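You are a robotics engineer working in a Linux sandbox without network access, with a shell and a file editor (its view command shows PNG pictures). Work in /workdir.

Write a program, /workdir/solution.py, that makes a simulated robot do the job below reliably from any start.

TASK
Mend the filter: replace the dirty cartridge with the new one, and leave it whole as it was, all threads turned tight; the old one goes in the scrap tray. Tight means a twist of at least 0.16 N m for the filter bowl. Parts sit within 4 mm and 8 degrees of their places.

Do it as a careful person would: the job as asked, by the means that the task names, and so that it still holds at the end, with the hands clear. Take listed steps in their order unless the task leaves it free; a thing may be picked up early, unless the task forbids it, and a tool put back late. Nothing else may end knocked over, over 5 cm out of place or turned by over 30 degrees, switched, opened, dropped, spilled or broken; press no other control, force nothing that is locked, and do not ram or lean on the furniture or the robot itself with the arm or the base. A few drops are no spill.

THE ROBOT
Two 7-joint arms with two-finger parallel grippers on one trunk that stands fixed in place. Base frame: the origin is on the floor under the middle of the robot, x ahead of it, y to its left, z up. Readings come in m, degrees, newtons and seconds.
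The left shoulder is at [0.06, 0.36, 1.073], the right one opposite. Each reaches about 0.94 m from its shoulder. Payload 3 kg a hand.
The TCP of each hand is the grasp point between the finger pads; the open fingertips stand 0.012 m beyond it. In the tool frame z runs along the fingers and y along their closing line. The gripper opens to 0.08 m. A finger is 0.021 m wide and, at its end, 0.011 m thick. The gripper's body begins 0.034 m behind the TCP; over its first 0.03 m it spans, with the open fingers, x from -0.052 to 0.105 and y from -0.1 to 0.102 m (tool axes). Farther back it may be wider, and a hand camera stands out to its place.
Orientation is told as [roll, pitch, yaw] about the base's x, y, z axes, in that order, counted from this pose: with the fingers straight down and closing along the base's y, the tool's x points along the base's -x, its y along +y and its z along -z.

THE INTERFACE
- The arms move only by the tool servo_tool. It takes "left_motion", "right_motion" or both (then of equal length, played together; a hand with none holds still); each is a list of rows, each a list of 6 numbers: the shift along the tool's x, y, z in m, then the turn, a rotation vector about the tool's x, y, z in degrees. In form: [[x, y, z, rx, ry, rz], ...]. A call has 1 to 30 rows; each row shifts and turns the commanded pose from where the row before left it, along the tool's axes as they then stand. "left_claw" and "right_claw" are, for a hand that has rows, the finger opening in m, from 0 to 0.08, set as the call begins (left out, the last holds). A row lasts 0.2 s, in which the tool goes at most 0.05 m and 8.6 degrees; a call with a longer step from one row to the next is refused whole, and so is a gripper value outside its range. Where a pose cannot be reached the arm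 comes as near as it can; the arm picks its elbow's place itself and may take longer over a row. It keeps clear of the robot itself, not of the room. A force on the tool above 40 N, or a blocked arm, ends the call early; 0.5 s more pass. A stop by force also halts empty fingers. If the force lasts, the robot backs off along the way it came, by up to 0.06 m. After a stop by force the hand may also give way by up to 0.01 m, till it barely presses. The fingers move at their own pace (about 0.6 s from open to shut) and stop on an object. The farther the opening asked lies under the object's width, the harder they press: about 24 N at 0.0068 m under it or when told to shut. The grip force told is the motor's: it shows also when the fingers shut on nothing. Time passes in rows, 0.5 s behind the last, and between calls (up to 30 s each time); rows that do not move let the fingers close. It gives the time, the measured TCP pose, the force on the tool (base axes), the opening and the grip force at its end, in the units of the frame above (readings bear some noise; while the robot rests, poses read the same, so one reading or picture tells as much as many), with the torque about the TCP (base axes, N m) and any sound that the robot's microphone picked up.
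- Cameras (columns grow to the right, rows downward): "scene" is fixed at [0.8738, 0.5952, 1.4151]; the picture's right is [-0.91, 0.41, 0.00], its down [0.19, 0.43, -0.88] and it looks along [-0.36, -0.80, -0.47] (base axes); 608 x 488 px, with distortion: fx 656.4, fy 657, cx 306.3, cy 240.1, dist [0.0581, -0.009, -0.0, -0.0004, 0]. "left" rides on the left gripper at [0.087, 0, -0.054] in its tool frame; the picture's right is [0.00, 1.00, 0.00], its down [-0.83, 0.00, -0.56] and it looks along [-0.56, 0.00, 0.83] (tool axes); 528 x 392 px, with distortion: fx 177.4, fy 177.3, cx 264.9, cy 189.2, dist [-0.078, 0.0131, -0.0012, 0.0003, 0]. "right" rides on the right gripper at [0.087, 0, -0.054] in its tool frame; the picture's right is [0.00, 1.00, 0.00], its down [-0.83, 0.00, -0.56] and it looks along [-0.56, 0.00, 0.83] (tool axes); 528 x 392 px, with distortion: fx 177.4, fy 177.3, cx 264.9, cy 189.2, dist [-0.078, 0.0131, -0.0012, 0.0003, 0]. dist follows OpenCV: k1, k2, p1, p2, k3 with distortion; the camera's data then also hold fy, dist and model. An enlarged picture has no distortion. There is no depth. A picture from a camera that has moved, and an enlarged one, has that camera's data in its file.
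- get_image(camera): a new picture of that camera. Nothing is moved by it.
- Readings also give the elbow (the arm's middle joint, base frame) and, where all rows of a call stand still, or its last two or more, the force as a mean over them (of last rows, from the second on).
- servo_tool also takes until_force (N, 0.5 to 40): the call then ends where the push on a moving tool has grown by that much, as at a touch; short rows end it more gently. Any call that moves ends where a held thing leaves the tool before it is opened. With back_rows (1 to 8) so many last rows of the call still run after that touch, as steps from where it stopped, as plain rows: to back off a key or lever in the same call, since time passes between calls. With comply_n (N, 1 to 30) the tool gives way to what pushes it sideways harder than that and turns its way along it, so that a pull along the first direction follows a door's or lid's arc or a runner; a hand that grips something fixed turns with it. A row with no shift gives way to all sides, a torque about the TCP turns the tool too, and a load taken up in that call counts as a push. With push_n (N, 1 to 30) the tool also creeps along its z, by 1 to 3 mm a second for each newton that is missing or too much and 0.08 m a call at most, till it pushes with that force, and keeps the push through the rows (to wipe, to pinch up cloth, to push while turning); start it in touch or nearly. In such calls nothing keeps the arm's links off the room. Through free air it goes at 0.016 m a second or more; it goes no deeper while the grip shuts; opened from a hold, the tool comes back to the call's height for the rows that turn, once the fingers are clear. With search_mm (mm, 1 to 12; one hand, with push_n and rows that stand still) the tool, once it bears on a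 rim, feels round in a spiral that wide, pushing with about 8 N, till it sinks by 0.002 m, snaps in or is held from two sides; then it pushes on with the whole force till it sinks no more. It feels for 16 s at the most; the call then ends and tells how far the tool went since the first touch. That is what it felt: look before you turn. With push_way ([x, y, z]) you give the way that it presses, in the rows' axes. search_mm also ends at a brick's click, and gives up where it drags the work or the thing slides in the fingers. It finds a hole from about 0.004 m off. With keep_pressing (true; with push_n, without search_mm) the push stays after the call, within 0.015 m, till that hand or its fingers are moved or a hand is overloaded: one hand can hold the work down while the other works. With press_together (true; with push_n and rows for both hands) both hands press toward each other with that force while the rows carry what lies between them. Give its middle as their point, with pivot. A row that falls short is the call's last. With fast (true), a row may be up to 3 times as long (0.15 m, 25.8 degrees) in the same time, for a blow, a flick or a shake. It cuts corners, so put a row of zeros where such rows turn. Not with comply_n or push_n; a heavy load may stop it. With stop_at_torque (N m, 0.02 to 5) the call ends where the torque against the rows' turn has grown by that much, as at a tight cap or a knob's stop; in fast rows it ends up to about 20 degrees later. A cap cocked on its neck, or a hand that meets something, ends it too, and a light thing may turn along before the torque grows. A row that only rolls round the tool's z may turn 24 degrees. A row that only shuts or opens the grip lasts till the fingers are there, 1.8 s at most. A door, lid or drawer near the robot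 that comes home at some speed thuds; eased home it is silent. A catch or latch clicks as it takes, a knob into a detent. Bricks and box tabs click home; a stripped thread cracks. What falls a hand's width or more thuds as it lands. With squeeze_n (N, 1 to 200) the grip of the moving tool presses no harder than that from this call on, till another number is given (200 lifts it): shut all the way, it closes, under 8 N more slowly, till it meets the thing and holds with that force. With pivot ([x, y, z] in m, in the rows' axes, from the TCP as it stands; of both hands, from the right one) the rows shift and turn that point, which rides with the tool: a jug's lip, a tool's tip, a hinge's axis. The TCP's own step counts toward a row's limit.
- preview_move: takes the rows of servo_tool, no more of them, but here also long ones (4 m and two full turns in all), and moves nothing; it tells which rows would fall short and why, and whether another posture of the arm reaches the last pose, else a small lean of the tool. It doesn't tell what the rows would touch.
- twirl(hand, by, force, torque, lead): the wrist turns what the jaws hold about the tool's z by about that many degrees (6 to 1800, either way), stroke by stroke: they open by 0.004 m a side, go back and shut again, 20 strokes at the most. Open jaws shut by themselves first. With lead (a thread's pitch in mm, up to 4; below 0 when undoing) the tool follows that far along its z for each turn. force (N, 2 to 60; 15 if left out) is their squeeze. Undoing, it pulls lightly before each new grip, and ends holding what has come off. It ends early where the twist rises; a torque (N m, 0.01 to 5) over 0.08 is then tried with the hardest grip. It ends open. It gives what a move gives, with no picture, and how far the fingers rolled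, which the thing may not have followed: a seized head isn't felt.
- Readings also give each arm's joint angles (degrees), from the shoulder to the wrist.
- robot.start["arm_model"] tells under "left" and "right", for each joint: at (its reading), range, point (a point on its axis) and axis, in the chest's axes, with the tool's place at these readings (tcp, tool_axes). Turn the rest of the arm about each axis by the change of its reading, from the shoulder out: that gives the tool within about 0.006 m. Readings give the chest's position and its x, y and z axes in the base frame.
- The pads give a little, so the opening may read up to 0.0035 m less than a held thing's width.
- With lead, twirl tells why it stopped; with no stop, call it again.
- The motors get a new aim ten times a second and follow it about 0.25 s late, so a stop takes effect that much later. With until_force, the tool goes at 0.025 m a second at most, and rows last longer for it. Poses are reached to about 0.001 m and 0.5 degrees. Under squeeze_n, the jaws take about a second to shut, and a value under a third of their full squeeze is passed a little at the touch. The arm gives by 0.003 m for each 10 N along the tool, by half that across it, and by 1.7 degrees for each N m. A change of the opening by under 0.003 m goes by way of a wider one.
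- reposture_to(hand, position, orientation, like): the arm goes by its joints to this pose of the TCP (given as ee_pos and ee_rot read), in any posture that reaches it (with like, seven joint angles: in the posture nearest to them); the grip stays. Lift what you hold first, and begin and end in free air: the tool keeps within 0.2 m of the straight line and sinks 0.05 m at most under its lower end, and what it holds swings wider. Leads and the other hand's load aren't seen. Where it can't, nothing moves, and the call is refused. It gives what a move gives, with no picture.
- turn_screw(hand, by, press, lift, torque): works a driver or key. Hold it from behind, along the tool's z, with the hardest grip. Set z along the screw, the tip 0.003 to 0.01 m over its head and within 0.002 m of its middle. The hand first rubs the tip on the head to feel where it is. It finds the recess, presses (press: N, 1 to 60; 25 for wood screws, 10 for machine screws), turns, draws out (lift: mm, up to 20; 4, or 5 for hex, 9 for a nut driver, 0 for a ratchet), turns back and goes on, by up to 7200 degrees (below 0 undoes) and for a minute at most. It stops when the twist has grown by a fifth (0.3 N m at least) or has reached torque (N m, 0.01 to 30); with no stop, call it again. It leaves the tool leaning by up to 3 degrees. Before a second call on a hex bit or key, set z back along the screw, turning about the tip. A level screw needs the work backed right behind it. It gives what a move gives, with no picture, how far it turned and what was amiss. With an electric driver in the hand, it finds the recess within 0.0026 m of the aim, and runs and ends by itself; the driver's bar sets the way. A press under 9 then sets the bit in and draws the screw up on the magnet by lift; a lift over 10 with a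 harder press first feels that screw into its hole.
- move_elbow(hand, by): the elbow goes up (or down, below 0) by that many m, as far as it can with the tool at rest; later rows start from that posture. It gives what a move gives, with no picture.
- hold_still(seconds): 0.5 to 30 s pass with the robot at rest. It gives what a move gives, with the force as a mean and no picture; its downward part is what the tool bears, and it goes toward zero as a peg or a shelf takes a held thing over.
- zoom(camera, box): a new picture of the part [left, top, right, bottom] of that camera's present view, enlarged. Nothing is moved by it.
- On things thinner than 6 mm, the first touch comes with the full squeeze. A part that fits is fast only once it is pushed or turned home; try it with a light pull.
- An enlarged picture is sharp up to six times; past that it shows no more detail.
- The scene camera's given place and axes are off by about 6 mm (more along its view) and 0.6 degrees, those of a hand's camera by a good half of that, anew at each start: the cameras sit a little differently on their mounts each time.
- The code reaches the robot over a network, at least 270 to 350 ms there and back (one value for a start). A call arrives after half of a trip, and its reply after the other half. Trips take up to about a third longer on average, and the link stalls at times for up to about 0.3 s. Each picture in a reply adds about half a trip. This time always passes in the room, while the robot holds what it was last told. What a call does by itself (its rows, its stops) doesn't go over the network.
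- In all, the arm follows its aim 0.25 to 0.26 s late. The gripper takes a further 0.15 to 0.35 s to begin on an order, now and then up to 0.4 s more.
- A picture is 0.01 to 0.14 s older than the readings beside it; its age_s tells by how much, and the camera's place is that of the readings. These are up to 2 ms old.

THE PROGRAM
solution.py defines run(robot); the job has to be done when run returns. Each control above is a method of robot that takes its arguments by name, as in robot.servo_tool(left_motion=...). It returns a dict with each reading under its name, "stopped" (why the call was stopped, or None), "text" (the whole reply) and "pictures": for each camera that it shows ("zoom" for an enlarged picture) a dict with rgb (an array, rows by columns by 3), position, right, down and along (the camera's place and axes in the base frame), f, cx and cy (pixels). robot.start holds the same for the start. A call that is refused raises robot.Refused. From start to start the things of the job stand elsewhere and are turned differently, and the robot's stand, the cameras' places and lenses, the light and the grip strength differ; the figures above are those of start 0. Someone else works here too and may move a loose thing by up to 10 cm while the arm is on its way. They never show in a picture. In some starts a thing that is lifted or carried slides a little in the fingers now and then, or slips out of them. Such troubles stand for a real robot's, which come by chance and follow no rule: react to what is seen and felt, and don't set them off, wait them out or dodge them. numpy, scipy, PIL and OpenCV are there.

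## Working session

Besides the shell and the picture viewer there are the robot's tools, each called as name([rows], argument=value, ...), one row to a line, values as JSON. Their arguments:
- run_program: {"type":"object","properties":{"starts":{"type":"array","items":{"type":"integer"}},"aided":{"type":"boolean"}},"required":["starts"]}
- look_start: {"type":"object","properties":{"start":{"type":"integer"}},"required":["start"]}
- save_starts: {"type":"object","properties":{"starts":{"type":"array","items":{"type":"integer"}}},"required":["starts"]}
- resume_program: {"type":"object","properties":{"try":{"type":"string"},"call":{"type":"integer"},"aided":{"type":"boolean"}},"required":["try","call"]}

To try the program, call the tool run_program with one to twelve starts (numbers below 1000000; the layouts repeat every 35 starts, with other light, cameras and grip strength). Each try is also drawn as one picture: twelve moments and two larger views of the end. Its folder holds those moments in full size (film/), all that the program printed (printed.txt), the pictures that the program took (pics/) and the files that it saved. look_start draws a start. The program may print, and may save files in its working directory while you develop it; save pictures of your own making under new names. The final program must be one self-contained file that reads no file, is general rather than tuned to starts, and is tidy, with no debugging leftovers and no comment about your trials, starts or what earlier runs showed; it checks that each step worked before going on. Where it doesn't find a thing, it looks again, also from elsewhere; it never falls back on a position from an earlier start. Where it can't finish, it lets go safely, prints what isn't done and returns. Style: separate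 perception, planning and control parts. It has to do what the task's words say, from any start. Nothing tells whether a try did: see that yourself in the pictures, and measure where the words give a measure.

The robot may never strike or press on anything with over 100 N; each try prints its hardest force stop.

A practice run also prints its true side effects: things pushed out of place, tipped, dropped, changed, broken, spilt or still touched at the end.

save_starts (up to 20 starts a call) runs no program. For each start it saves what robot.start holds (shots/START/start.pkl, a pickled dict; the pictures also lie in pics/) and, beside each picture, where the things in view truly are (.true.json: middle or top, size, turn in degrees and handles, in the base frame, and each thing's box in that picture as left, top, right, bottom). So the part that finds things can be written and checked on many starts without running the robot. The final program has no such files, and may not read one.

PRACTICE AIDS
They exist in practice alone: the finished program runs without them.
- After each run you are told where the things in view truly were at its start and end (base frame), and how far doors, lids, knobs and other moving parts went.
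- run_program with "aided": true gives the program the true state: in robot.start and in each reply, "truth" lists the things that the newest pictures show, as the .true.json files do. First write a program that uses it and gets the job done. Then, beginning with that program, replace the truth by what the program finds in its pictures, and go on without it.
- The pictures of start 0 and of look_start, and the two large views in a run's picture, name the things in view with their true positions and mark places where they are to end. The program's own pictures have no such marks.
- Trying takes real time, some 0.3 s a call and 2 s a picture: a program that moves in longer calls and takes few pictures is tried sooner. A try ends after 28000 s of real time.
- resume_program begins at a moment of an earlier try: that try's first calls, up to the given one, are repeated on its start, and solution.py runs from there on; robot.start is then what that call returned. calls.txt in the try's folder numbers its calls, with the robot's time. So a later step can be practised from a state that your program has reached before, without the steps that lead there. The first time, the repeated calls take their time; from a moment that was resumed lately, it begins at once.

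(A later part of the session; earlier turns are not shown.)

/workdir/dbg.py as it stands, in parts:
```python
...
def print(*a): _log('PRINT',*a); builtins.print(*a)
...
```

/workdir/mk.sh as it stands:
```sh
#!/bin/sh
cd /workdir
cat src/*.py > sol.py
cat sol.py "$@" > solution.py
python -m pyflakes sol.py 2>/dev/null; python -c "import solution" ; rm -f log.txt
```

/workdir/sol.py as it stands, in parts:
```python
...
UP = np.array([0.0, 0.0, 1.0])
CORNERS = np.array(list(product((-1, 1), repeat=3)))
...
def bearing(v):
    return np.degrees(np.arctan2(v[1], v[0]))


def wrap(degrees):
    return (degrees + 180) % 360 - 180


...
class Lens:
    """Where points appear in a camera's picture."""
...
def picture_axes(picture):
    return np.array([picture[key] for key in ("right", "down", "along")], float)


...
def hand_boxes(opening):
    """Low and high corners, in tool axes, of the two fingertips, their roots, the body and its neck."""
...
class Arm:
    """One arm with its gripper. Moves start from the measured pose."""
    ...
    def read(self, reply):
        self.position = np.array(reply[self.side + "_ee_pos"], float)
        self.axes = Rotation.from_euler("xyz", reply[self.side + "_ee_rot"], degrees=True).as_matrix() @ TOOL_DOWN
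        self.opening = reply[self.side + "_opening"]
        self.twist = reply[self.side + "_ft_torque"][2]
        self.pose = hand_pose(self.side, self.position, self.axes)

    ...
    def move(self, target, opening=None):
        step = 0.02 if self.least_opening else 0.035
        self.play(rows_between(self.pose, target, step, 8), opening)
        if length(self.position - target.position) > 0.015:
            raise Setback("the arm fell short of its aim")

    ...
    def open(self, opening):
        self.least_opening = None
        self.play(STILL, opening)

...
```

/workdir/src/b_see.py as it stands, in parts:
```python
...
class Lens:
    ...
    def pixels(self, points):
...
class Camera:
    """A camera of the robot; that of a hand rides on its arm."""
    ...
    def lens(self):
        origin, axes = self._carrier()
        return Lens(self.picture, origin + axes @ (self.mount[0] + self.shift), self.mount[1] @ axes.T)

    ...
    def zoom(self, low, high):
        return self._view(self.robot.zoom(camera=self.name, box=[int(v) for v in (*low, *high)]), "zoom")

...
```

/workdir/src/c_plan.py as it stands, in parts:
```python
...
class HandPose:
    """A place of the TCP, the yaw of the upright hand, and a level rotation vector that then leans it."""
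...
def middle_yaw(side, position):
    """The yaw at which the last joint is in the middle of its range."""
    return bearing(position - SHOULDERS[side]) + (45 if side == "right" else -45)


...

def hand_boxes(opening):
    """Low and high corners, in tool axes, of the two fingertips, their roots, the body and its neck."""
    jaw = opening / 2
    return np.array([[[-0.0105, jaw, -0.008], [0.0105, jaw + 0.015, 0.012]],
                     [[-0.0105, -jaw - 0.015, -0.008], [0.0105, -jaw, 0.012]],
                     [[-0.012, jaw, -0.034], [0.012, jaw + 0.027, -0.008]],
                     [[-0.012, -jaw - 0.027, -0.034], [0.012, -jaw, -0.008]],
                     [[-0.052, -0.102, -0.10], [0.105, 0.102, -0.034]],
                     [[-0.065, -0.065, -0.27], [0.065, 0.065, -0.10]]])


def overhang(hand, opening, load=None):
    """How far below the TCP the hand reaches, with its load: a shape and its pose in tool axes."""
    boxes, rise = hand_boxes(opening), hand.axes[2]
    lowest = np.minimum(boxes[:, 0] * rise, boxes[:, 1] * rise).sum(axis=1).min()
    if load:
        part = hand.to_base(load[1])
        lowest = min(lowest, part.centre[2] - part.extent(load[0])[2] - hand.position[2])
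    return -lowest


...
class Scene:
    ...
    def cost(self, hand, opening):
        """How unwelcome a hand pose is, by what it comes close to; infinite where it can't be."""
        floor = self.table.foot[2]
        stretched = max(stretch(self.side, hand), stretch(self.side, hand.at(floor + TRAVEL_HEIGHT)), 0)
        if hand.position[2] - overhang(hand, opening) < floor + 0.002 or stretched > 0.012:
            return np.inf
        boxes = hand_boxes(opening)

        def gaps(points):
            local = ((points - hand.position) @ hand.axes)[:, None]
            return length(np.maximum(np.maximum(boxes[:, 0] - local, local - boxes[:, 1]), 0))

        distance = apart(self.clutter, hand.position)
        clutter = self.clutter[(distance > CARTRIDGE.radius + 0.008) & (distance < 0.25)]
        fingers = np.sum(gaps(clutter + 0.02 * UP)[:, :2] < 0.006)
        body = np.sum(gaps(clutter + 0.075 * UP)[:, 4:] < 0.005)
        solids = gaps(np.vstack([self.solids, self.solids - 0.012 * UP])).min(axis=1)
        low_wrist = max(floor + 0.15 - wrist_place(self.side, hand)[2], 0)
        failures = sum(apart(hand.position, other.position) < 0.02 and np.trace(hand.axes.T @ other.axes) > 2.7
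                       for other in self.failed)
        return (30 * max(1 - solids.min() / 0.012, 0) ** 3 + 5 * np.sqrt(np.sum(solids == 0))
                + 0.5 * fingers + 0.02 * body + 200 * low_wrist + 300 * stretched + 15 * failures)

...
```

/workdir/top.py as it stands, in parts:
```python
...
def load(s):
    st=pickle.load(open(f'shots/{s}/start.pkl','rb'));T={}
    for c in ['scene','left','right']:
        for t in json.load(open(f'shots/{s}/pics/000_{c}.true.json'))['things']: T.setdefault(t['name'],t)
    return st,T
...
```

View /workdir/v/hand6.png

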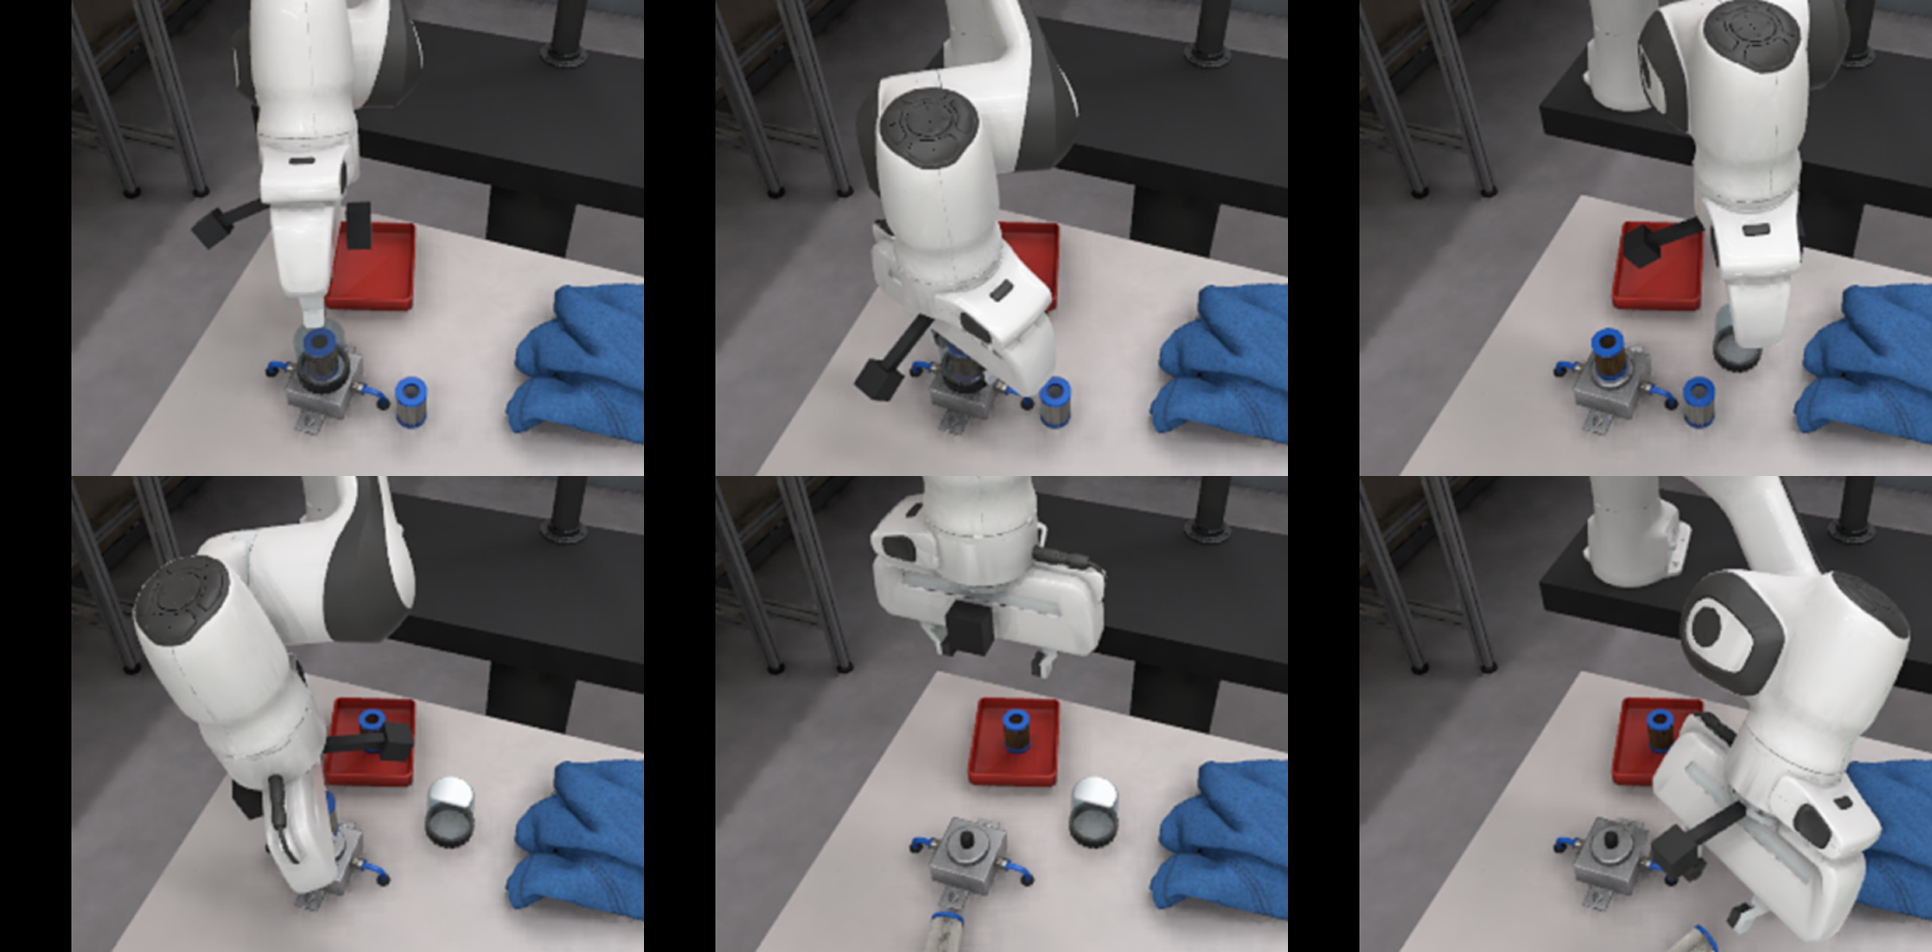

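```bash
cd /workdir && cat > e9.py <<'EOF'

import pickle
def run(robot):
    arm=Arm(robot,'left');cam=Camera(robot,'scene');eye=cam.lens().eye
    place=np.array([0.6,0.2,1.12]);b=bearing(eye-place);out=[]
    for yaw,lean in ((b-90,(0,0,0)),(b-180,(0,0,0)),(b,(0,0,0))):
        yaw=middle_yaw('left',place)+wrap(yaw-middle_yaw('left',place))
        try: arm.move(HandPose(place,yaw,np.array(lean,float)))
        except Setback as s: print(s)
        c=cam.lens().pixels(place+0.06*UP+CORNERS*0.11);lo,hi=np.maximum(c.min(0),0),np.minimum(c.max(0),cam.lens().size)
        out.append((robot.zoom(camera='scene',box=[int(v) for v in (*lo,*hi)])['pictures']['zoom'],arm.position,arm.axes))
    pickle.dump(out,open('hand.pkl','wb'))
EOF
./mk.sh e9.py
```

```text
(no output)
```

run_program(starts=[23], aided=true)

```text
start 23: the program ran to its end; ended at 14 s after 7 calls; force stops 0; side effects: none; picture: runs/025_start23/film.png
truly, at the start (base frame, m): cartridge middle [0.647, 0.129, 0.872], turned -32.0 degrees; filter bowl middle [0.69, -0.015, 0.91], turned -90.0 degrees; dirty cartridge middle [0.69, -0.015, 0.91], turned -90.0 degrees; scrap top [0.563, -0.018, 0.854], turned -57.0 degrees; blue t-shirt middle [0.582, 0.269, 0.876]; scrap tray middle [0.563, -0.018, 0.861], turned -57.0 degrees; cup pallet middle [0.8, 0.445, 0.875], turned -90.0 degrees
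truly, at the end (base frame, m): cartridge middle [0.647, 0.129, 0.872], turned -32.0 degrees; filter bowl middle [0.69, -0.015, 0.91], turned -90.0 degrees; dirty cartridge middle [0.69, -0.015, 0.91], turned -90.0 degrees; scrap top [0.563, -0.018, 0.854], turned -57.0 degrees; blue t-shirt middle [0.582, 0.269, 0.876]; scrap tray middle [0.563, -0.018, 0.861], turned -57.0 degrees; cup pallet middle [0.8, 0.445, 0.875], turned -90.0 degrees
```

```bash
cd /workdir && ./mk.sh && cat > t_hand.py <<'EOF'
import pickle,cv2,numpy as np
from sol import *
B=hand_boxes(0.08)[:4].tolist()+[
 [[-0.024,-0.102,-0.064],[0.024,0.102,-0.034]],
 [[-0.033,-0.102,-0.125],[0.033,0.102,-0.064]],
 [[-0.052,-0.022,-0.10],[-0.024,0.022,-0.045]],
 [[0.070,-0.016,-0.085],[0.110,0.016,-0.044]],
 [[0.03,-0.012,-0.115],[0.085,0.012,-0.064]],
 [[-0.05,-0.09,-0.17],[0.05,0.05,-0.10]],
 [[-0.055,-0.055,-0.27],[0.055,0.055,-0.17]]]
ims=[]
for pic,pos,axes in pickle.load(open('runs/025_start23/hand.pkl','rb')):
    L=Lens(pic,np.array(pic['position']),picture_axes(pic));im=np.array(pic['rgb'])[:,:,::-1].copy();k=640/im.shape[0];im=cv2.resize(im,None,fx=k,fy=k,interpolation=cv2.INTER_CUBIC)
    for n,(lo,hi) in enumerate(B):
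        c=np.where(CORNERS>0,hi,lo);px=(L.pixels(pos+c@axes.T)+0.5)*k
        for i in range(8):
            for j in range(i):
                if np.sum(CORNERS[i]!=CORNERS[j])==1: cv2.line(im,tuple(px[i].astype(int).tolist()),tuple(px[j].astype(int).tolist()),[(0,255,0),(0,0,255),(255,128,0)][n%3],1,cv2.LINE_AA)
    ims.append(im)
cv2.imwrite('v/handfit.png',np.hstack(ims))
EOF
python t_hand.py
```

```text
(no output)
```

View /workdir/v/handfit.png

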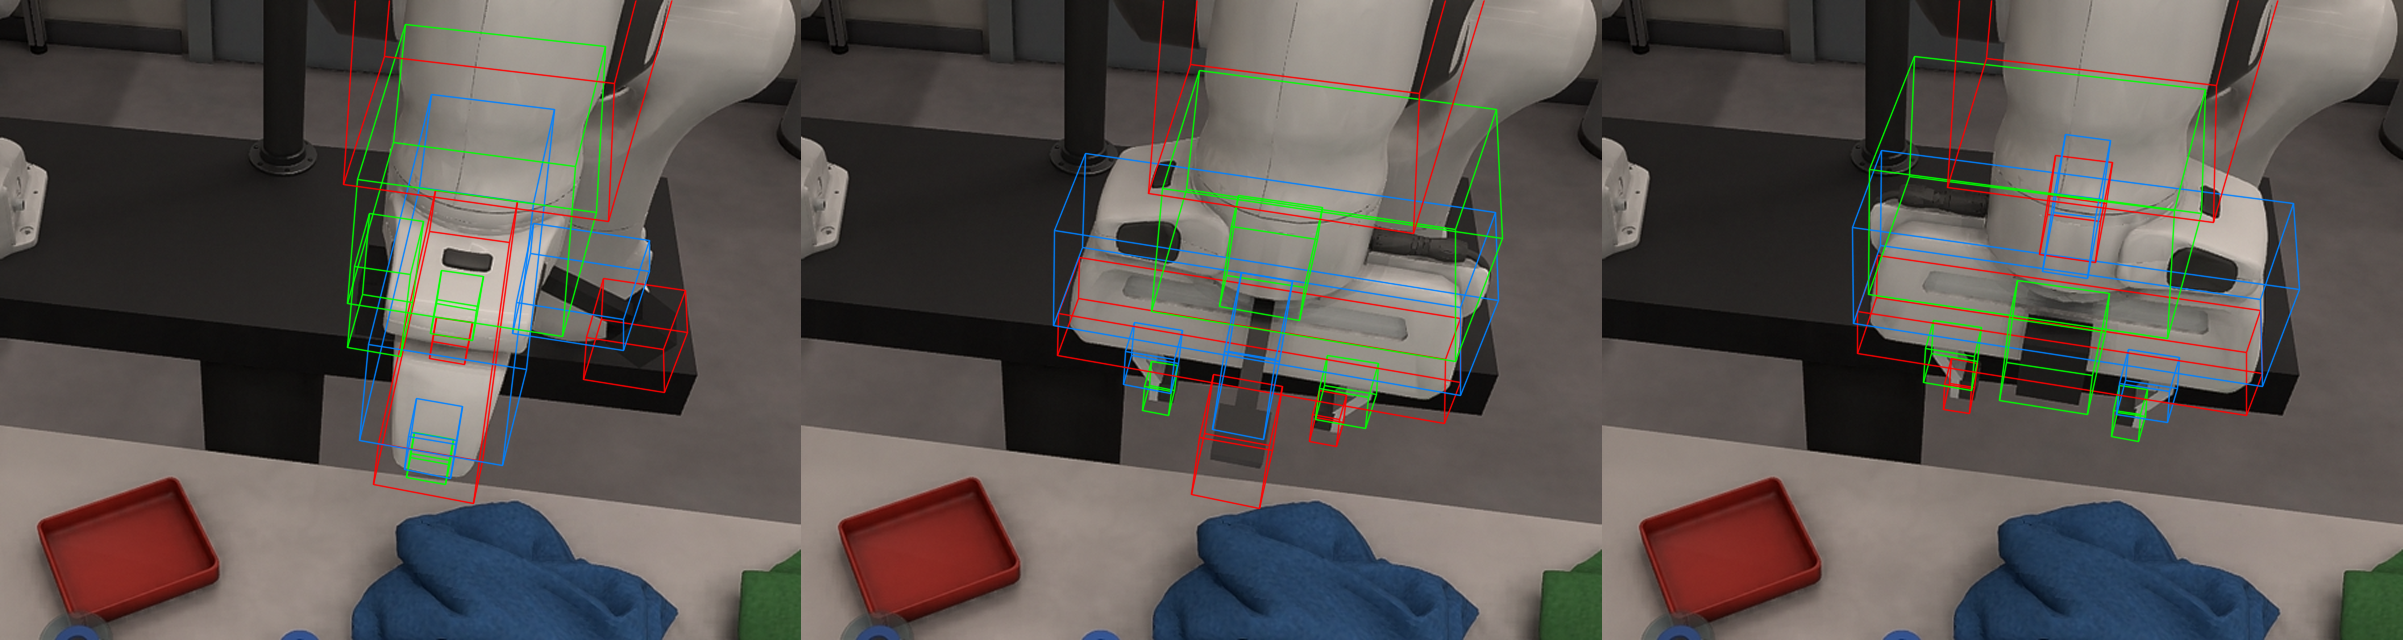

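```bash
cd /workdir && python - <<'EOF'
def sub(f,a,b):
    s=open(f).read();assert s.count(a)==1,(f,a,s.count(a));open(f,'w').write(s.replace(a,b))
C='src/c_plan.py'
s=open(C).read();i=s.index('def hand_boxes');j=s.index('def overhang')
s=s[:i]+'''def hand_boxes(opening):
    """Low and high corners, in tool axes, of boxes that enclose the hand."""
    jaw = opening / 2
    return np.array([[[-0.0105, jaw, -0.008], [0.0105, jaw + 0.015, 0.012]],      # fingertips
                     [[-0.0105, -jaw - 0.015, -0.008], [0.0105, -jaw, 0.012]],
                     [[-0.012, jaw, -0.034], [0.012, jaw + 0.027, -0.008]],       # roots of the fingers
                     [[-0.012, -jaw - 0.027, -0.034], [0.012, -jaw, -0.008]],
                     [[-0.024, -0.102, -0.064], [0.024, 0.102, -0.034]],          # body
                     [[-0.035, -0.102, -0.16], [0.035, 0.102, -0.064]],
                     [[-0.052, -0.022, -0.115], [0.110, 0.022, -0.045]],          # camera and its mount
                     [[-0.060, -0.060, -0.27], [0.060, 0.060, -0.10]]])           # neck


'''+s[j:]
open(C,'w').write(s)
sub(C,'body = np.sum(gaps(clutter + 0.075 * UP)[:, 4:] < 0.005)','body = np.sum(gaps(clutter + 0.075 * UP)[:, 4:].min(axis=1) < 0.012)')
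sub(C,'0.5 * fingers + 0.02 * body','0.5 * fingers + 0.03 * body')
EOF
./mk.sh; (timeout 500 python t_p80c.py 74 73 80 > v/a.txt &  (timeout 100 python t_plan.py; timeout 400 python t_p80c.py 71 75) > v/b.txt; wait); cat v/a.txt v/b.txt | cut -c1-210
```

```text
024_start74 [1, 2, 1, 1, 1, 2, 2, 2]
024_start73 [2, 1, 1, 2, 1, 1, 1, 1]
024_start80 [2, 1, 1, 1, 1, 1, 2, 2]
23
    28.4 [749. -42. 896.] yaw -199 lean [-2. -6.] op 0.078 cost 11.5 []
    28.4 [749. -42. 896.] yaw -19 lean [-2. -6.] op 0.078 cost 24.9 []
    26.0 [749. -42. 892.] yaw -199 lean [-2. -6.] op 0.078 cost 42.2 []
    t 0.6
[(array([0.74, 0.12]), np.float64(4.8)), (array([0.76, 0.1 ]), np.float64(6.9)), (array([0.63, 0.1 ]), np.float64(7.0)), (array([0.71, 0.11]), np.float64(7.3)), (array([0.67, 0.11]), np.float64(8.4)), (array([0
    34.8 [738. 117. 896.] yaw -19 lean [-0.  0.] op 0.078 cost 0.0 [np.float64(0.0)]
    34.8 [738. 117. 896.] yaw -34 lean [-0.  0.] op 0.078 cost 0.0 [np.float64(77.7), np.float64(0.3)]
    34.8 [738. 117. 896.] yaw -169 lean [0. 0.] op 0.078 cost 0.0 [np.float64(1.7)]
    t 0.2
25
    26.0 [595. 107. 892.] yaw -89 lean [0. 0.] op 0.078 cost 0.3 []
    26.0 [595. 105. 892.] yaw -89 lean [6. 0.] op 0.078 cost 0.4 []
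    26.0 [595. 103. 892.] yaw -89 lean [14.  0.] op 0.078 cost 0.5 []
    t 0.9
19
    20.0 [737. 129. 865.] yaw -179 lean [0. 0.] op 0.049 cost 0.7 []
    22.4 [737. 129. 869.] yaw -179 lean [0. 0.] op 0.049 cost 0.7 []
    22.8 [730. 129. 865.] yaw -179 lean [0. 0.] op 0.049 cost 0.5 []
    t 0.4
[(array([0.74, 0.12]), np.float64(0.3)), (array([0.76, 0.1 ]), np.float64(3.6)), (array([0.71, 0.11]), np.float64(4.9)), (array([0.72, 0.15]), np.float64(5.2)), (array([0.78, 0.07]), np.float64(7.0)), (array([0
    30.3 [735. 117. 866.] yaw -134 lean [ 0. -0.] op 0.049 cost 1.2 [np.float64(50.1), np.float64(43.9), np.float64(3.2), np.float64(2.1)]
    30.3 [742. 124. 866.] yaw 46 lean [-0.  0.] op 0.049 cost 1.0 [np.float64(3.2), np.float64(2.1), np.float64(50.1), np.float64(43.9)]
    30.3 [736. 116. 866.] yaw -119 lean [ 0. -0.] op 0.049 cost 2.1 [np.float64(92.0), np.float64(58.9), np.float64(3.2), np.float64(2.6)]
    t 1.2
    2.4 [743. 126. 869.] yaw 46 lean [-23.  22.] op 0.049 cost 2.1 []
    4.8 [745. 128. 873.] yaw -134 lean [-23.  22.] op 0.049 cost 3.2 []
    4.8 [745. 128. 873.] yaw 46 lean [-23.  22.] op 0.049 cost 2.1 []
    t 0.2
021_start27
[(array([-0.06,  0.11]), np.float64(5.0)), (array([-0.03,  0.12]), np.float64(6.7)), (array([-0.07,  0.08]), np.float64(7.3)), (array([-0.1 ,  0.06]), np.float64(8.1)), (array([0.  , 0.13]), np.float64(8.1)), (
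    5.0 [629.  -7. 885.] yaw 128 lean [0. 0.] op 0.070 cost 0.1 []
    t 0.0
021_start13
[(array([0.  , 0.13]), np.float64(9.9)), (array([ 0.12, -0.  ]), np.float64(9.9)), (array([0.04, 0.13]), np.float64(10.4)), (array([0.06, 0.1 ]), np.float64(11.7)), (array([-0.02,  0.14]), np.float64(11.7)), (a
    9.9 [764. -19. 885.] yaw 168 lean [0. 0.] op 0.070 cost 0.0 []
    t 0.0
021_start21
[(array([-0.01,  0.12]), np.float64(7.0)), (array([0.03, 0.13]), np.float64(8.0)), (array([-0.1 ,  0.06]), np.float64(8.7)), (array([0.06, 0.14]), np.float64(9.6)), (array([-0.04,  0.14]), np.float64(10.3)), (a
    7.0 [728. 109. 885.] yaw -27 lean [0. 0.] op 0.070 cost 0.7 []
    t 0.1
024_start71 [2, 1, 2, 1, 1, 2, 2, 2]
024_start75 right [ 0.79 -0.12] bowl [-0.096  0.108]
  at [-68.  52.] hd -166 G 26.0 [722. -63. 867.] yaw 104 lean [0. 0.] op 0.062 c 42.2 clear 3 stretch -68/-56 fing 0 body 0 solid 0/6 wristz 222
      P tilt 90 58.2 [614.  37. 867.] yaw 104 lean [ 0. -0.] op 0.062 c 2.6 [3.7, 2.9, inf, inf] clear 3 stretch -112/-100 fing 0 body 84 solid 12/0 wristz 222
  at [-176.  152.] hd -166 G 2.4 [608.  35. 869.] yaw 14 lean [  5. -21.] op 0.049 c 2.8 clear 3 stretch -182/-178 fing 0 body 72 solid 19/0 wristz 181
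      P tilt 22 22.4 [645.  33. 885.] yaw 164 lean [-13. -44.] op 0.049 c 6.3 [] clear 18 stretch -163/-166 fing 2 body 165 solid 17/0 wristz 158
024_start75 [1, 1, 1, 1, 1, 1, 2, 2]
```

```bash
cd /workdir && ./mk.sh dbg.py
```

```text
(no output)
```

run_program(starts=[80,82,83,84,85,86,87,88,89,90,91,92], aided=true)

```text
start 80: the program ran to its end; ended at 389 s after 207 calls; force stops 0; side effects: none; picture: runs/026_start80/film.png
truly, at the start (base frame, m): cartridge middle [0.692, -0.023, 0.872], turned -111.0 degrees; filter bowl middle [0.69, -0.115, 0.91], turned -90.0 degrees; dirty cartridge middle [0.69, -0.115, 0.91], turned -90.0 degrees; scrap top [0.53, -0.125, 0.854], turned 16.0 degrees; scrap tray middle [0.53, -0.125, 0.861], turned 16.0 degrees; blue t-shirt middle [0.582, 0.169, 0.876]
truly, at the end (base frame, m): cartridge middle [0.691, -0.115, 0.91], turned -111.0 degrees; filter bowl middle [0.69, -0.115, 0.91], turned -112.0 degrees; dirty cartridge middle [0.529, -0.126, 0.876], turned -67.0 degrees; scrap top [0.53, -0.125, 0.854], turned 16.0 degrees; scrap tray middle [0.53, -0.125, 0.861], turned 16.0 degrees; blue t-shirt middle [0.582, 0.169, 0.876]
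The filter is mended.

start 82: the program ran to its end; ended at 389 s after 196 calls; force stops 0; side effects: none; picture: runs/026_start82/film.png
truly, at the start (base frame, m): cartridge middle [0.761, 0.141, 0.872], turned -180.0 degrees; filter bowl middle [0.69, 0.035, 0.91], turned -90.0 degrees; dirty cartridge middle [0.69, 0.035, 0.91], turned -90.0 degrees; scrap top [0.526, 0.065, 0.854], turned -73.0 degrees; blue t-shirt middle [0.583, 0.319, 0.876]; scrap tray middle [0.526, 0.065, 0.861], turned -73.0 degrees; cup pallet middle [0.8, 0.495, 0.875], turned -90.0 degrees
truly, at the end (base frame, m): cartridge middle [0.691, 0.035, 0.91], turned -180.0 degrees; filter bowl middle [0.69, 0.035, 0.91], turned -19.0 degrees; dirty cartridge middle [0.525, 0.063, 0.876], turned -104.0 degrees; scrap top [0.527, 0.065, 0.854], turned -73.0 degrees; scrap tray middle [0.527, 0.065, 0.861], turned -73.0 degrees; blue t-shirt middle [0.583, 0.319, 0.876]
The filter is mended.

start 83: the program ran to its end; ended at 432 s after 230 calls; force stops 0; side effects: none; picture: runs/026_start83/film.png
truly, at the start (base frame, m): cartridge middle [0.578, -0.105, 0.872], turned 150.0 degrees; filter bowl middle [0.64, -0.015, 0.91], turned -90.0 degrees; dirty cartridge middle [0.64, -0.015, 0.91], turned -90.0 degrees; scrap top [0.52, 0.059, 0.854], turned -13.0 degrees; blue t-shirt middle [0.532, 0.269, 0.876]; scrap tray middle [0.52, 0.059, 0.861], turned -13.0 degrees; cup pallet middle [0.75, 0.445, 0.875], turned -90.0 degrees
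truly, at the end (base frame, m): cartridge middle [0.64, -0.016, 0.91], turned 143.0 degrees; filter bowl middle [0.64, -0.015, 0.91], turned -82.0 degrees; dirty cartridge middle [0.521, 0.058, 0.876], turned -150.0 degrees; scrap top [0.52, 0.059, 0.854], turned -13.0 degrees; scrap tray middle [0.52, 0.059, 0.861], turned -13.0 degrees; blue t-shirt middle [0.532, 0.269, 0.876]
Setback: the part slipped out of the fingers.
Setback: stopped in row 1 (right hand): the held thing left the tool; the commanded pose is now the measured one.
The filter is mended.

start 84: the program ran to its end; ended at 378 s after 207 calls; force stops 0; side effects: none; picture: runs/026_start84/film.png
truly, at the start (base frame, m): cartridge middle [0.673, 0.092, 0.872], turned -53.0 degrees; filter bowl middle [0.64, -0.015, 0.91], turned -90.0 degrees; dirty cartridge middle [0.64, -0.015, 0.91], turned -90.0 degrees; scrap top [0.512, 0.046, 0.854], turned -93.0 degrees; blue t-shirt middle [0.532, 0.269, 0.876]; scrap tray middle [0.512, 0.046, 0.861], turned -93.0 degrees
truly, at the end (base frame, m): cartridge middle [0.641, -0.015, 0.91], turned -53.0 degrees; filter bowl middle [0.64, -0.015, 0.91], turned -80.0 degrees; dirty cartridge middle [0.509, 0.044, 0.876], turned -105.0 degrees; scrap top [0.512, 0.046, 0.854], turned -93.0 degrees; scrap tray middle [0.512, 0.046, 0.861], turned -93.0 degrees; blue t-shirt middle [0.532, 0.269, 0.876]
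The filter is mended.

start 85: the program ran to its end; ended at 358 s after 188 calls; force stops 0; side effects: none; picture: runs/026_start85/film.png
truly, at the start (base frame, m): cartridge middle [0.716, 0.071, 0.872], turned -25.0 degrees; filter bowl middle [0.79, -0.065, 0.91], turned -90.0 degrees; dirty cartridge middle [0.79, -0.065, 0.91], turned -90.0 degrees; scrap top [0.631, -0.109, 0.854], turned -103.0 degrees; blue t-shirt middle [0.682, 0.219, 0.876]; scrap tray middle [0.631, -0.109, 0.861], turned -103.0 degrees; cup pallet middle [0.9, 0.395, 0.875], turned -90.0 degrees
truly, at the end (base frame, m): cartridge middle [0.791, -0.064, 0.91], turned -24.0 degrees; filter bowl middle [0.79, -0.065, 0.91], turned -105.0 degrees; dirty cartridge middle [0.629, -0.11, 0.876], turned -96.0 degrees; scrap top [0.631, -0.109, 0.854], turned -103.0 degrees; scrap tray middle [0.631, -0.109, 0.861], turned -103.0 degrees; blue t-shirt middle [0.682, 0.219, 0.876]
The filter is mended.

start 86: the program ran to its end; ended at 441 s after 214 calls; force stops 0; side effects: none; picture: runs/026_start86/film.png
truly, at the start (base frame, m): cartridge middle [0.829, 0.1, 0.872], turned -154.0 degrees; filter bowl middle [0.74, 0.035, 0.91], turned -90.0 degrees; dirty cartridge middle [0.74, 0.035, 0.91], turned -90.0 degrees; scrap top [0.601, 0.018, 0.854], turned -96.0 degrees; blue t-shirt middle [0.633, 0.319, 0.876]; scrap tray middle [0.601, 0.018, 0.861], turned -96.0 degrees
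truly, at the end (base frame, m): cartridge middle [0.741, 0.035, 0.91], turned -154.0 degrees; filter bowl middle [0.74, 0.035, 0.91], turned -18.0 degrees; dirty cartridge middle [0.6, 0.016, 0.876], turned -105.0 degrees; scrap top [0.601, 0.018, 0.854], turned -96.0 degrees; scrap tray middle [0.601, 0.018, 0.861], turned -96.0 degrees; blue t-shirt middle [0.633, 0.319, 0.876]
Setback: the new cartridge is no longer where it was.
The filter is mended.

start 87: the program ran to its end; ended at 384 s after 196 calls; force stops 0; side effects: none; picture: runs/026_start87/film.png
truly, at the start (base frame, m): cartridge middle [0.537, 0.019, 0.872], turned 42.0 degrees; filter bowl middle [0.64, -0.115, 0.91], turned -90.0 degrees; dirty cartridge middle [0.64, -0.115, 0.91], turned -90.0 degrees; scrap top [0.505, -0.13, 0.854], turned -138.0 degrees; blue t-shirt middle [0.532, 0.169, 0.876]; scrap tray middle [0.505, -0.13, 0.861], turned -138.0 degrees; cup pallet middle [0.75, 0.345, 0.875], turned -90.0 degrees
truly, at the end (base frame, m): cartridge middle [0.639, -0.115, 0.91], turned 42.0 degrees; filter bowl middle [0.64, -0.115, 0.91], turned -64.0 degrees; dirty cartridge middle [0.501, -0.13, 0.876], turned -87.0 degrees; scrap top [0.505, -0.13, 0.854], turned -138.0 degrees; scrap tray middle [0.505, -0.13, 0.861], turned -138.0 degrees; blue t-shirt middle [0.532, 0.169, 0.876]
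The filter is mended.

start 88: the program ran to its end; ended at 446 s after 243 calls; force stops 0; side effects: none; picture: runs/026_start88/film.png
truly, at the start (base frame, m): cartridge middle [0.648, -0.167, 0.872], turned -112.0 degrees; filter bowl middle [0.74, -0.065, 0.91], turned -90.0 degrees; dirty cartridge middle [0.74, -0.065, 0.91], turned -90.0 degrees; scrap top [0.611, -0.044, 0.854], turned 103.0 degrees; blue t-shirt middle [0.632, 0.219, 0.876]; scrap tray middle [0.611, -0.044, 0.861], turned 103.0 degrees
truly, at the end (base frame, m): cartridge middle [0.741, -0.064, 0.91], turned -112.0 degrees; filter bowl middle [0.74, -0.065, 0.91], turned -81.0 degrees; dirty cartridge middle [0.609, -0.047, 0.876], turned -60.0 degrees; scrap top [0.611, -0.044, 0.854], turned 103.0 degrees; scrap tray middle [0.611, -0.044, 0.861], turned 103.0 degrees; blue t-shirt middle [0.632, 0.219, 0.876]
Setback: the fingers didn't close on the part.
Setback: the part slipped out of the fingers.
The filter is mended.

start 89: the program ran to its end; ended at 372 s after 203 calls; force stops 0; side effects: none; picture: runs/026_start89/film.png
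truly, at the start (base frame, m): cartridge middle [0.711, 0.089, 0.872], turned -59.0 degrees; filter bowl middle [0.69, -0.015, 0.91], turned -90.0 degrees; dirty cartridge middle [0.69, -0.015, 0.91], turned -90.0 degrees; scrap top [0.542, 0.02, 0.854], turned -19.0 degrees; blue t-shirt middle [0.582, 0.269, 0.876]; scrap tray middle [0.542, 0.02, 0.861], turned -19.0 degrees; cup pallet middle [0.8, 0.445, 0.875], turned -90.0 degrees
truly, at the end (base frame, m): cartridge middle [0.69, -0.015, 0.91], turned -59.0 degrees; filter bowl middle [0.69, -0.015, 0.91], turned -34.0 degrees; dirty cartridge middle [0.539, 0.02, 0.876], turned -90.0 degrees; scrap top [0.542, 0.02, 0.854], turned -19.0 degrees; scrap tray middle [0.542, 0.02, 0.861], turned -19.0 degrees; blue t-shirt middle [0.582, 0.269, 0.876]
The filter is mended.

start 90: the program ran to its end; ended at 379 s after 198 calls; force stops 0; side effects: none; picture: runs/026_start90/film.png
truly, at the start (base frame, m): cartridge middle [0.606, 0.176, 0.872], turned 178.0 degrees; filter bowl middle [0.74, 0.035, 0.91], turned -90.0 degrees; dirty cartridge middle [0.74, 0.035, 0.91], turned -90.0 degrees; scrap top [0.632, -0.011, 0.854], turned -59.0 degrees; blue t-shirt middle [0.633, 0.319, 0.876]; scrap tray middle [0.632, -0.011, 0.861], turned -59.0 degrees; cup pallet middle [0.85, 0.495, 0.875], turned -90.0 degrees
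truly, at the end (base frame, m): cartridge middle [0.741, 0.035, 0.91], turned 178.0 degrees; filter bowl middle [0.74, 0.035, 0.91], turned -96.0 degrees; dirty cartridge middle [0.631, -0.008, 0.876], turned -89.0 degrees; scrap top [0.632, -0.011, 0.854], turned -59.0 degrees; scrap tray middle [0.632, -0.011, 0.861], turned -59.0 degrees; blue t-shirt middle [0.633, 0.319, 0.876]
The filter is mended.

start 91: the program ran to its end; ended at 358 s after 184 calls; force stops 0; side effects: none; picture: runs/026_start91/film.png
truly, at the start (base frame, m): cartridge middle [0.659, 0.105, 0.872], turned -25.0 degrees; filter bowl middle [0.74, -0.015, 0.91], turned -90.0 degrees; dirty cartridge middle [0.74, -0.015, 0.91], turned -90.0 degrees; scrap top [0.602, -0.055, 0.854], turned -25.0 degrees; blue t-shirt middle [0.632, 0.269, 0.876]; scrap tray middle [0.602, -0.055, 0.861], turned -25.0 degrees
truly, at the end (base frame, m): cartridge middle [0.74, -0.016, 0.91], turned -25.0 degrees; filter bowl middle [0.74, -0.015, 0.91], turned -17.0 degrees; dirty cartridge middle [0.6, -0.055, 0.876], turned -94.0 degrees; scrap top [0.602, -0.055, 0.854], turned -25.0 degrees; scrap tray middle [0.602, -0.055, 0.861], turned -25.0 degrees; blue t-shirt middle [0.632, 0.269, 0.876]
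The filter is mended.

start 92: the program ran to its end; ended at 468 s after 231 calls; force stops 0; side effects: none; picture: runs/026_start92/film.png
truly, at the start (base frame, m): cartridge middle [0.624, 0.109, 0.872], turned -149.0 degrees; filter bowl middle [0.69, 0.035, 0.91], turned -90.0 degrees; dirty cartridge middle [0.69, 0.035, 0.91], turned -90.0 degrees; scrap top [0.541, -0.024, 0.854], turned -86.0 degrees; blue t-shirt middle [0.583, 0.319, 0.876]; scrap tray middle [0.541, -0.024, 0.861], turned -86.0 degrees; cup pallet middle [0.8, 0.495, 0.875], turned -90.0 degrees
truly, at the end (base frame, m): cartridge middle [0.691, 0.036, 0.91], turned -149.0 degrees; filter bowl middle [0.69, 0.035, 0.91], turned -63.0 degrees; dirty cartridge middle [0.541, -0.024, 0.876], turned -61.0 degrees; scrap top [0.541, -0.024, 0.854], turned -86.0 degrees; scrap tray middle [0.541, -0.024, 0.861], turned -86.0 degrees; blue t-shirt middle [0.583, 0.319, 0.876]
Setback: the fingers didn't close on the part.
The filter is mended.
```

```bash
cd /workdir; for s in 83 88 92; do echo "=== $s"; grep -v "match_near.*-> None\|find_tray\|pleats" runs/026_start$s/log.txt | grep -B9 -A7 "PRINT Setback" | sed 's/match_near View//; s/  */ /g' | cut -c1-250; done
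```

```text
=== 83
[99 196] choose [..1962] -> O(0.0 H([ 579.7 -105.6 877.7] yaw 105 lean [0. 0.]) 0.049) 
[101 200] CART P([ 579.7 -105.6 872.7] tilt 0.1 hd -174 s 0.99) [0.016 0.016 0.016] -> P([ 578. -105. 872.4] tilt 0.2 hd -120 s 0.99) filter[641 114 880]t0y-86 dirty [521 58 876]t0y-150 cartri[ 578 -105 872]t0y150 
[103 204] settle H([ 578. -105. 946.3] yaw 105 lean [0. 0.]) -> None H([ 578.1 -104.4 945.1] yaw 105 lean [0. 0.]) op 0.0489
[104 208] feel [H([ 578. -105. 912.4] yaw 105 lean [0. 0.]),H([ 578. -105. 877.4] yaw 105 lean [0. 0.])] -> False H([ 577.9 -105.4 876. ] yaw 105 lean [-0.1 0.1]) op 0.0489
[105 208] CART P([ 578. -105. 872.4] tilt 0.2 hd -120 s 0.99) [0.008 0.008 0.008] -> P([ 578. -105.7 872.8] tilt 0.1 hd 167 s 1.00) filter[641 114 880]t0y-86 dirty [521 58 876]t0y-150 cartri[ 578 -105 872]t0y150 
[106 211] settle H([ 578. -105. 877.4] yaw 105 lean [0. 0.]) -> None H([ 577.8 -105.5 877.1] yaw 105 lean [-0.1 -0. ]) op 0.0489
[107 213] close_on 0.0309 -> None H([ 577.8 -105.5 877. ] yaw 105 lean [0. 0.]) op 0.0299
[108 215] feel [H([ 577.8 -105.5 885. ] yaw 105 lean [0. 0.])] 6 0.0020 -> False H([ 578.9 -105.2 885.2] yaw 105 lean [-0. 0.1]) op 0.0299
[108 215] pull_free -> True H([ 578.9 -105.2 885.2] yaw 105 lean [-0. 0.1]) op 0.0299
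[110 217] PRINT Setback: the part slipped out of the fingers.
[110 217] >> make_safe filter[641 114 880]t0y-86 dirty [521 58 876]t0y-150 cartri[ 579 -106 872]t0y142
[112 219] TEXT servo_tool ['stopped in row 1 (right hand): the held thing left the tool; the commanded pose is now the measured one']
[112 219] PRINT Setback: stopped in row 1 (right hand): the held thing left the tool; the commanded pose is now the measured one.
[112 219] >> make_safe filter[641 114 880]t0y-86 dirty [521 58 876]t0y-150 cartri[ 579 -106 872]t0y142
[114 220] >> review [bowl,dirty cartridge,new cartridge] filter[641 114 880]t0y-86 dirty [521 58 876]t0y-150 cartri[ 579 -106 872]t0y142
[117 224] BOWL P([641.2 114.2 881. ] tilt 0.1 hd -68 s 0.86) [0.014 0.014 0.014] -> P([642.4 115.2 881.8] tilt 0.4 hd 132 s 0.98) filter[641 114 880]t0y-86 dirty [521 58 876]t0y-150 cartri[ 579 -106 872]t0y142 
[118 224] CART P([520.5 57.9 877.2] tilt 0.3 hd -124 s 0.99) [0.014 0.014 0.014] -> P([521.7 58.9 876.6] tilt 0.4 hd 148 s 1.00) filter[641 114 880]t0y-86 dirty [521 58 876]t0y-150 cartri[ 579 -106 872]t0y142 
[122 224] CART P([ 579.7 -105.1 872.9] tilt 0.0 hd 0 s 0.97) [0.006 0.006 0.006] -> P([ 580.4 -106. 872.7] tilt 0.1 hd -178 s 0.99) filter[641 114 880]t0y-86 dirty [521 58 876]t0y-150 cartri[ 579 -106 872]t0y142 
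[122 224] search new cartridge -> P([ 580.4 -106. 872.7] tilt 0.1 hd -178 s 0.99) 
[122 224] >> seat_new filter[641 114 880]t0y-86 dirty [521 58 876]t0y-150 cartri[ 579 -106 872]t0y142
=== 88
[112 220] CART P([741. -64.2 900.6] tilt 0.2 hd 21 s 1.00) [0.006 0.006 0.016] -> P([741.1 -64.3 910.5] tilt 0.2 hd 52 s 0.99) filter[696 56 880]t0y-100 dirty [609 -47 876]t0y-60 cartri[741 -64 910]t1y-113 
[112 220] lower_onto_filter -> 0.0002 
[116 225] CART P([740.1 -64.8 910.4] tilt 0.0 hd 0 s 0.00) [0.012 0.012 0.012] -> P([740.7 -65.1 909.8] tilt 0.5 hd -171 s 0.98) filter[696 56 880]t0y-100 dirty [609 -47 876]t0y-60 cartri[741 -64 910]t0y-112 
[116 225] >> put_on_bowl filter[696 56 880]t0y-100 dirty [609 -47 876]t0y-60 cartri[741 -64 910]t0y-112
[117 225] choose [..1115] -> O(0.0 H([696.5 56. 885.2] yaw 150 lean [0. 0.]) 0.070) 
[119 230] BOWL P([696.5 56. 880.2] tilt 0.5 hd -129 s 0.90) [0.016 0.016 0.016] -> P([696.2 56.4 880.5] tilt 0.6 hd 176 s 0.91) filter[696 56 880]t0y-100 dirty [609 -47 876]t0y-60 cartri[741 -64 910]t0y-112 
[122 236] settle H([696.2 56.4 964.2] yaw 150 lean [0. 0.]) -> None H([695.9 56. 964. ] yaw 150 lean [0.2 0.3]) op 0.0702
[123 240] feel [H([696.2 56.4 920.5] yaw 150 lean [0. 0.]),H([696.2 56.4 885.5] yaw 150 lean [0. 0.])] -> False H([697.1 56.2 887. ] yaw 150 lean [-0. -0.1]) op 0.0702
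[126 243] settle H([696.2 56.4 885.5] yaw 150 lean [0. 0.]) -> None H([696.2 56.1 885.1] yaw 150 lean [ 0. -0.1]) op 0.0702
[127 245] PRINT Setback: the fingers didn't close on the part.
[127 245] >> make_safe filter[757 54 880]t0y-98 dirty [609 -47 876]t0y-60 cartri[741 -64 910]t0y-112
[129 246] >> review [bowl,dirty cartridge,new cartridge] filter[757 54 880]t0y-98 dirty [609 -47 876]t0y-60 cartri[741 -64 910]t0y-112
[133 251] CART P([609. -46.9 876.1] tilt 0.5 hd -156 s 0.99) [0.014 0.014 0.014] -> P([609.6 -46.2 875.4] tilt 0.3 hd 146 s 1.00) filter[757 54 880]t0y-98 dirty [609 -47 876]t0y-60 cartri[741 -64 910]t0y-112 
[134 251] CART P([740.7 -65.1 909.8] tilt 0.5 hd -171 s 0.98) [0.014 0.014 0.014] -> P([741.5 -63.6 909.5] tilt 0.3 hd 42 s 1.00) filter[757 54 880]t0y-98 dirty [609 -47 876]t0y-60 cartri[741 -64 910]t0y-112 
[137 251] BOWL P([755.1 52.2 880.4] tilt 0.0 hd 0 s 0.82) [0.006 0.006 0.006] -> P([757.6 54.7 879.5] tilt 0.5 hd 70 s 0.99) filter[757 54 880]t0y-98 dirty [609 -47 876]t0y-60 cartri[741 -64 910]t0y-112 
[137 251] search bowl -> P([757.6 54.7 879.5] tilt 0.5 hd 70 s 0.99) 
[137 251] >> put_on_bowl filter[757 54 880]t0y-98 dirty [609 -47 876]t0y-60 cartri[741 -64 910]t0y-112
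--
[140 264] BOWL P([757.6 54.7 879.5] tilt 0.5 hd 70 s 0.99) [0.016 0.016 0.016] -> P([758.3 53.3 881.6] tilt 0.6 hd 76 s 0.96) filter[757 54 880]t0y-98 dirty [609 -47 876]t0y-60 cartri[741 -64 910]t0y-112 
[141 267] settle H([752.3 47.3 968.2] yaw 45 lean [ 9.9 -9.9]) -> None H([752.8 47.4 967.1] yaw 45 lean [ 10.1 -10. ]) op 0.0701
[142 271] feel [H([752.3 47.3 920.6] yaw 45 lean [ 9.9 -9.9]),H([758.3 53.3 886.6] yaw 45 lean [ 9.9 -9.9])] -> False H([758.9 53. 885.1] yaw 45 lean [ 9.6 -10.2]) op 0.0701
[143 271] BOWL P([758.3 53.3 881.6] tilt 0.6 hd 76 s 0.96) [0.008 0.008 0.008] -> P([757.3 53.6 880.3] tilt 0.5 hd 109 s 0.94) filter[757 54 880]t0y-98 dirty [609 -47 876]t0y-60 cartri[741 -64 910]t0y-112 
[145 275] settle H([758.3 53.3 886.6] yaw 45 lean [ 9.9 -9.9]) -> None H([758.4 52.8 886.1] yaw 45 lean [ 10.1 -10. ]) op 0.0701
[146 277] close_on 0.0520 -> None H([758.4 52.9 886.1] yaw 45 lean [ 10.1 -10. ]) op 0.0493
[147 279] feel [H([758.4 52.9 894.1] yaw 45 lean [ 10.1 -10. ])] 6 0.0020 -> False H([757.4 53. 894.3] yaw 45 lean [ 10.1 -10. ]) op 0.0493
[147 279] pull_free -> True H([757.4 53. 894.3] yaw 45 lean [ 10.1 -10. ]) op 0.0493
[149 282] TEXT servo_tool ['stopped in row 5 (right hand): the held thing left the tool; the commanded pose is now the measured one']
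[149 282] PRINT Setback: the part slipped out of the fingers.
[149 282] >> make_safe filter[776 44 880]t0y-86 dirty [609 -47 876]t0y-60 cartri[741 -64 910]t0y-112
[151 283] >> review [bowl,dirty cartridge,new cartridge] filter[776 44 880]t0y-86 dirty [609 -47 876]t0y-60 cartri[741 -64 910]t0y-112
[155 286] CART P([609.6 -46.2 875.4] tilt 0.3 hd 146 s 1.00) [0.014 0.014 0.014] -> P([610. -46.9 875.3] tilt 0.2 hd 145 s 1.00) filter[776 44 880]t0y-86 dirty [609 -47 876]t0y-60 cartri[741 -64 910]t0y-112 
[156 286] CART P([741.5 -63.6 909.5] tilt 0.3 hd 42 s 1.00) [0.014 0.014 0.014] -> P([741.9 -64.2 909.6] tilt 0.3 hd 41 s 1.00) filter[776 44 880]t0y-86 dirty [609 -47 876]t0y-60 cartri[741 -64 910]t0y-112 
[159 286] BOWL P([776.1 43.2 880.4] tilt 0.0 hd 0 s 0.78) [0.006 0.006 0.006] -> P([775.5 43.8 880.9] tilt 0.7 hd 50 s 0.98) filter[776 44 880]t0y-86 dirty [609 -47 876]t0y-60 cartri[741 -64 910]t0y-112 
[159 286] search bowl -> P([775.5 43.8 880.9] tilt 0.7 hd 50 s 0.98) 
[159 286] >> put_on_bowl filter[776 44 880]t0y-86 dirty [609 -47 876]t0y-60 cartri[741 -64 910]t0y-112
=== 92
[110 215] CART P([690.5 35.1 900.2] tilt 0.0 hd 27 s 0.90) [0.006 0.006 0.016] -> P([690.5 35.2 910.2] tilt 0.3 hd 15 s 0.92) filter[751 156 880]t0y-70 dirty [541 -24 876]t0y-61 cartri[690 36 910]t0y-149 
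[110 215] lower_onto_filter -> 0.0000 
[114 220] CART P([690. 34.5 910.2] tilt 0.0 hd 0 s 0.00) [0.012 0.012 0.012] -> P([690.4 35.2 910.2] tilt 0.1 hd 46 s 0.87) filter[751 156 880]t0y-70 dirty [541 -24 876]t0y-61 cartri[691 36 910]t0y-149 
[114 220] >> put_on_bowl filter[751 156 880]t0y-70 dirty [541 -24 876]t0y-61 cartri[691 36 910]t0y-149
[115 220] choose [..1112] -> O(0.0 H([750.4 155. 885.3] yaw 15 lean [0. 0.]) 0.070) 
[117 224] BOWL P([750.4 155. 880.3] tilt 0.2 hd 48 s 0.85) [0.016 0.016 0.016] -> P([751.2 155.1 880.4] tilt 0.1 hd 101 s 0.83) filter[751 156 880]t0y-70 dirty [541 -24 876]t0y-61 cartri[691 36 910]t0y-149 
[118 226] settle H([751.2 155.1 964.9] yaw 15 lean [0. 0.]) -> None H([750.8 154.8 964.4] yaw 15 lean [ 0.3 -0.3]) op 0.0702
[119 231] feel [H([751.2 155.1 920.4] yaw 15 lean [0. 0.]),H([751.2 155.1 885.4] yaw 15 lean [0. 0.])] -> False H([749.9 155.1 885.2] yaw 15 lean [-0.2 -0.1]) op 0.0702
[121 232] settle H([751.2 155.1 885.4] yaw 15 lean [0. 0.]) -> None H([751.1 155.1 885.4] yaw 15 lean [0.3 0.2]) op 0.0702
[122 234] PRINT Setback: the fingers didn't close on the part.
[122 234] >> make_safe filter[818 134 880]t0y-69 dirty [541 -24 876]t0y-61 cartri[691 36 910]t0y-149
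[124 236] >> review [bowl,dirty cartridge,new cartridge] filter[818 134 880]t0y-69 dirty [541 -24 876]t0y-61 cartri[691 36 910]t0y-149
[128 238] CART P([541.4 -24.8 875.9] tilt 0.1 hd 139 s 1.00) [0.014 0.014 0.014] -> P([541. -24.7 875. ] tilt 0.3 hd 172 s 0.99) filter[818 134 880]t0y-69 dirty [541 -24 876]t0y-61 cartri[691 36 910]t0y-149 
[129 238] CART P([690.4 35.2 910.2] tilt 0.1 hd 46 s 0.87) [0.014 0.014 0.014] -> P([691. 35.1 909.8] tilt 0.1 hd 61 s 0.92) filter[818 134 880]t0y-69 dirty [541 -24 876]t0y-61 cartri[691 36 910]t0y-149 
[142 238] BOWL P([702. 382.5 899.8] tilt 45.0 hd 90 s 0.55) [0.006 0.006 0.006] -> P([703.5 387.3 895.6] tilt 45.9 hd 89 s 0.63) filter[818 134 880]t0y-69 dirty [541 -24 876]t0y-61 cartri[691 36 910]t0y-149 
[146 238] search bowl -> None 
[152 312] BOWL P([816. 133.5 880.2] tilt 0.0 hd 0 s 0.85) [0.006 0.006 0.006] -> P([818.3 132.9 880.9] tilt 0.5 hd 46 s 0.89) filter[818 134 880]t0y-69 dirty [541 -24 876]t0y-61 cartri[691 36 910]t0y-149 
```

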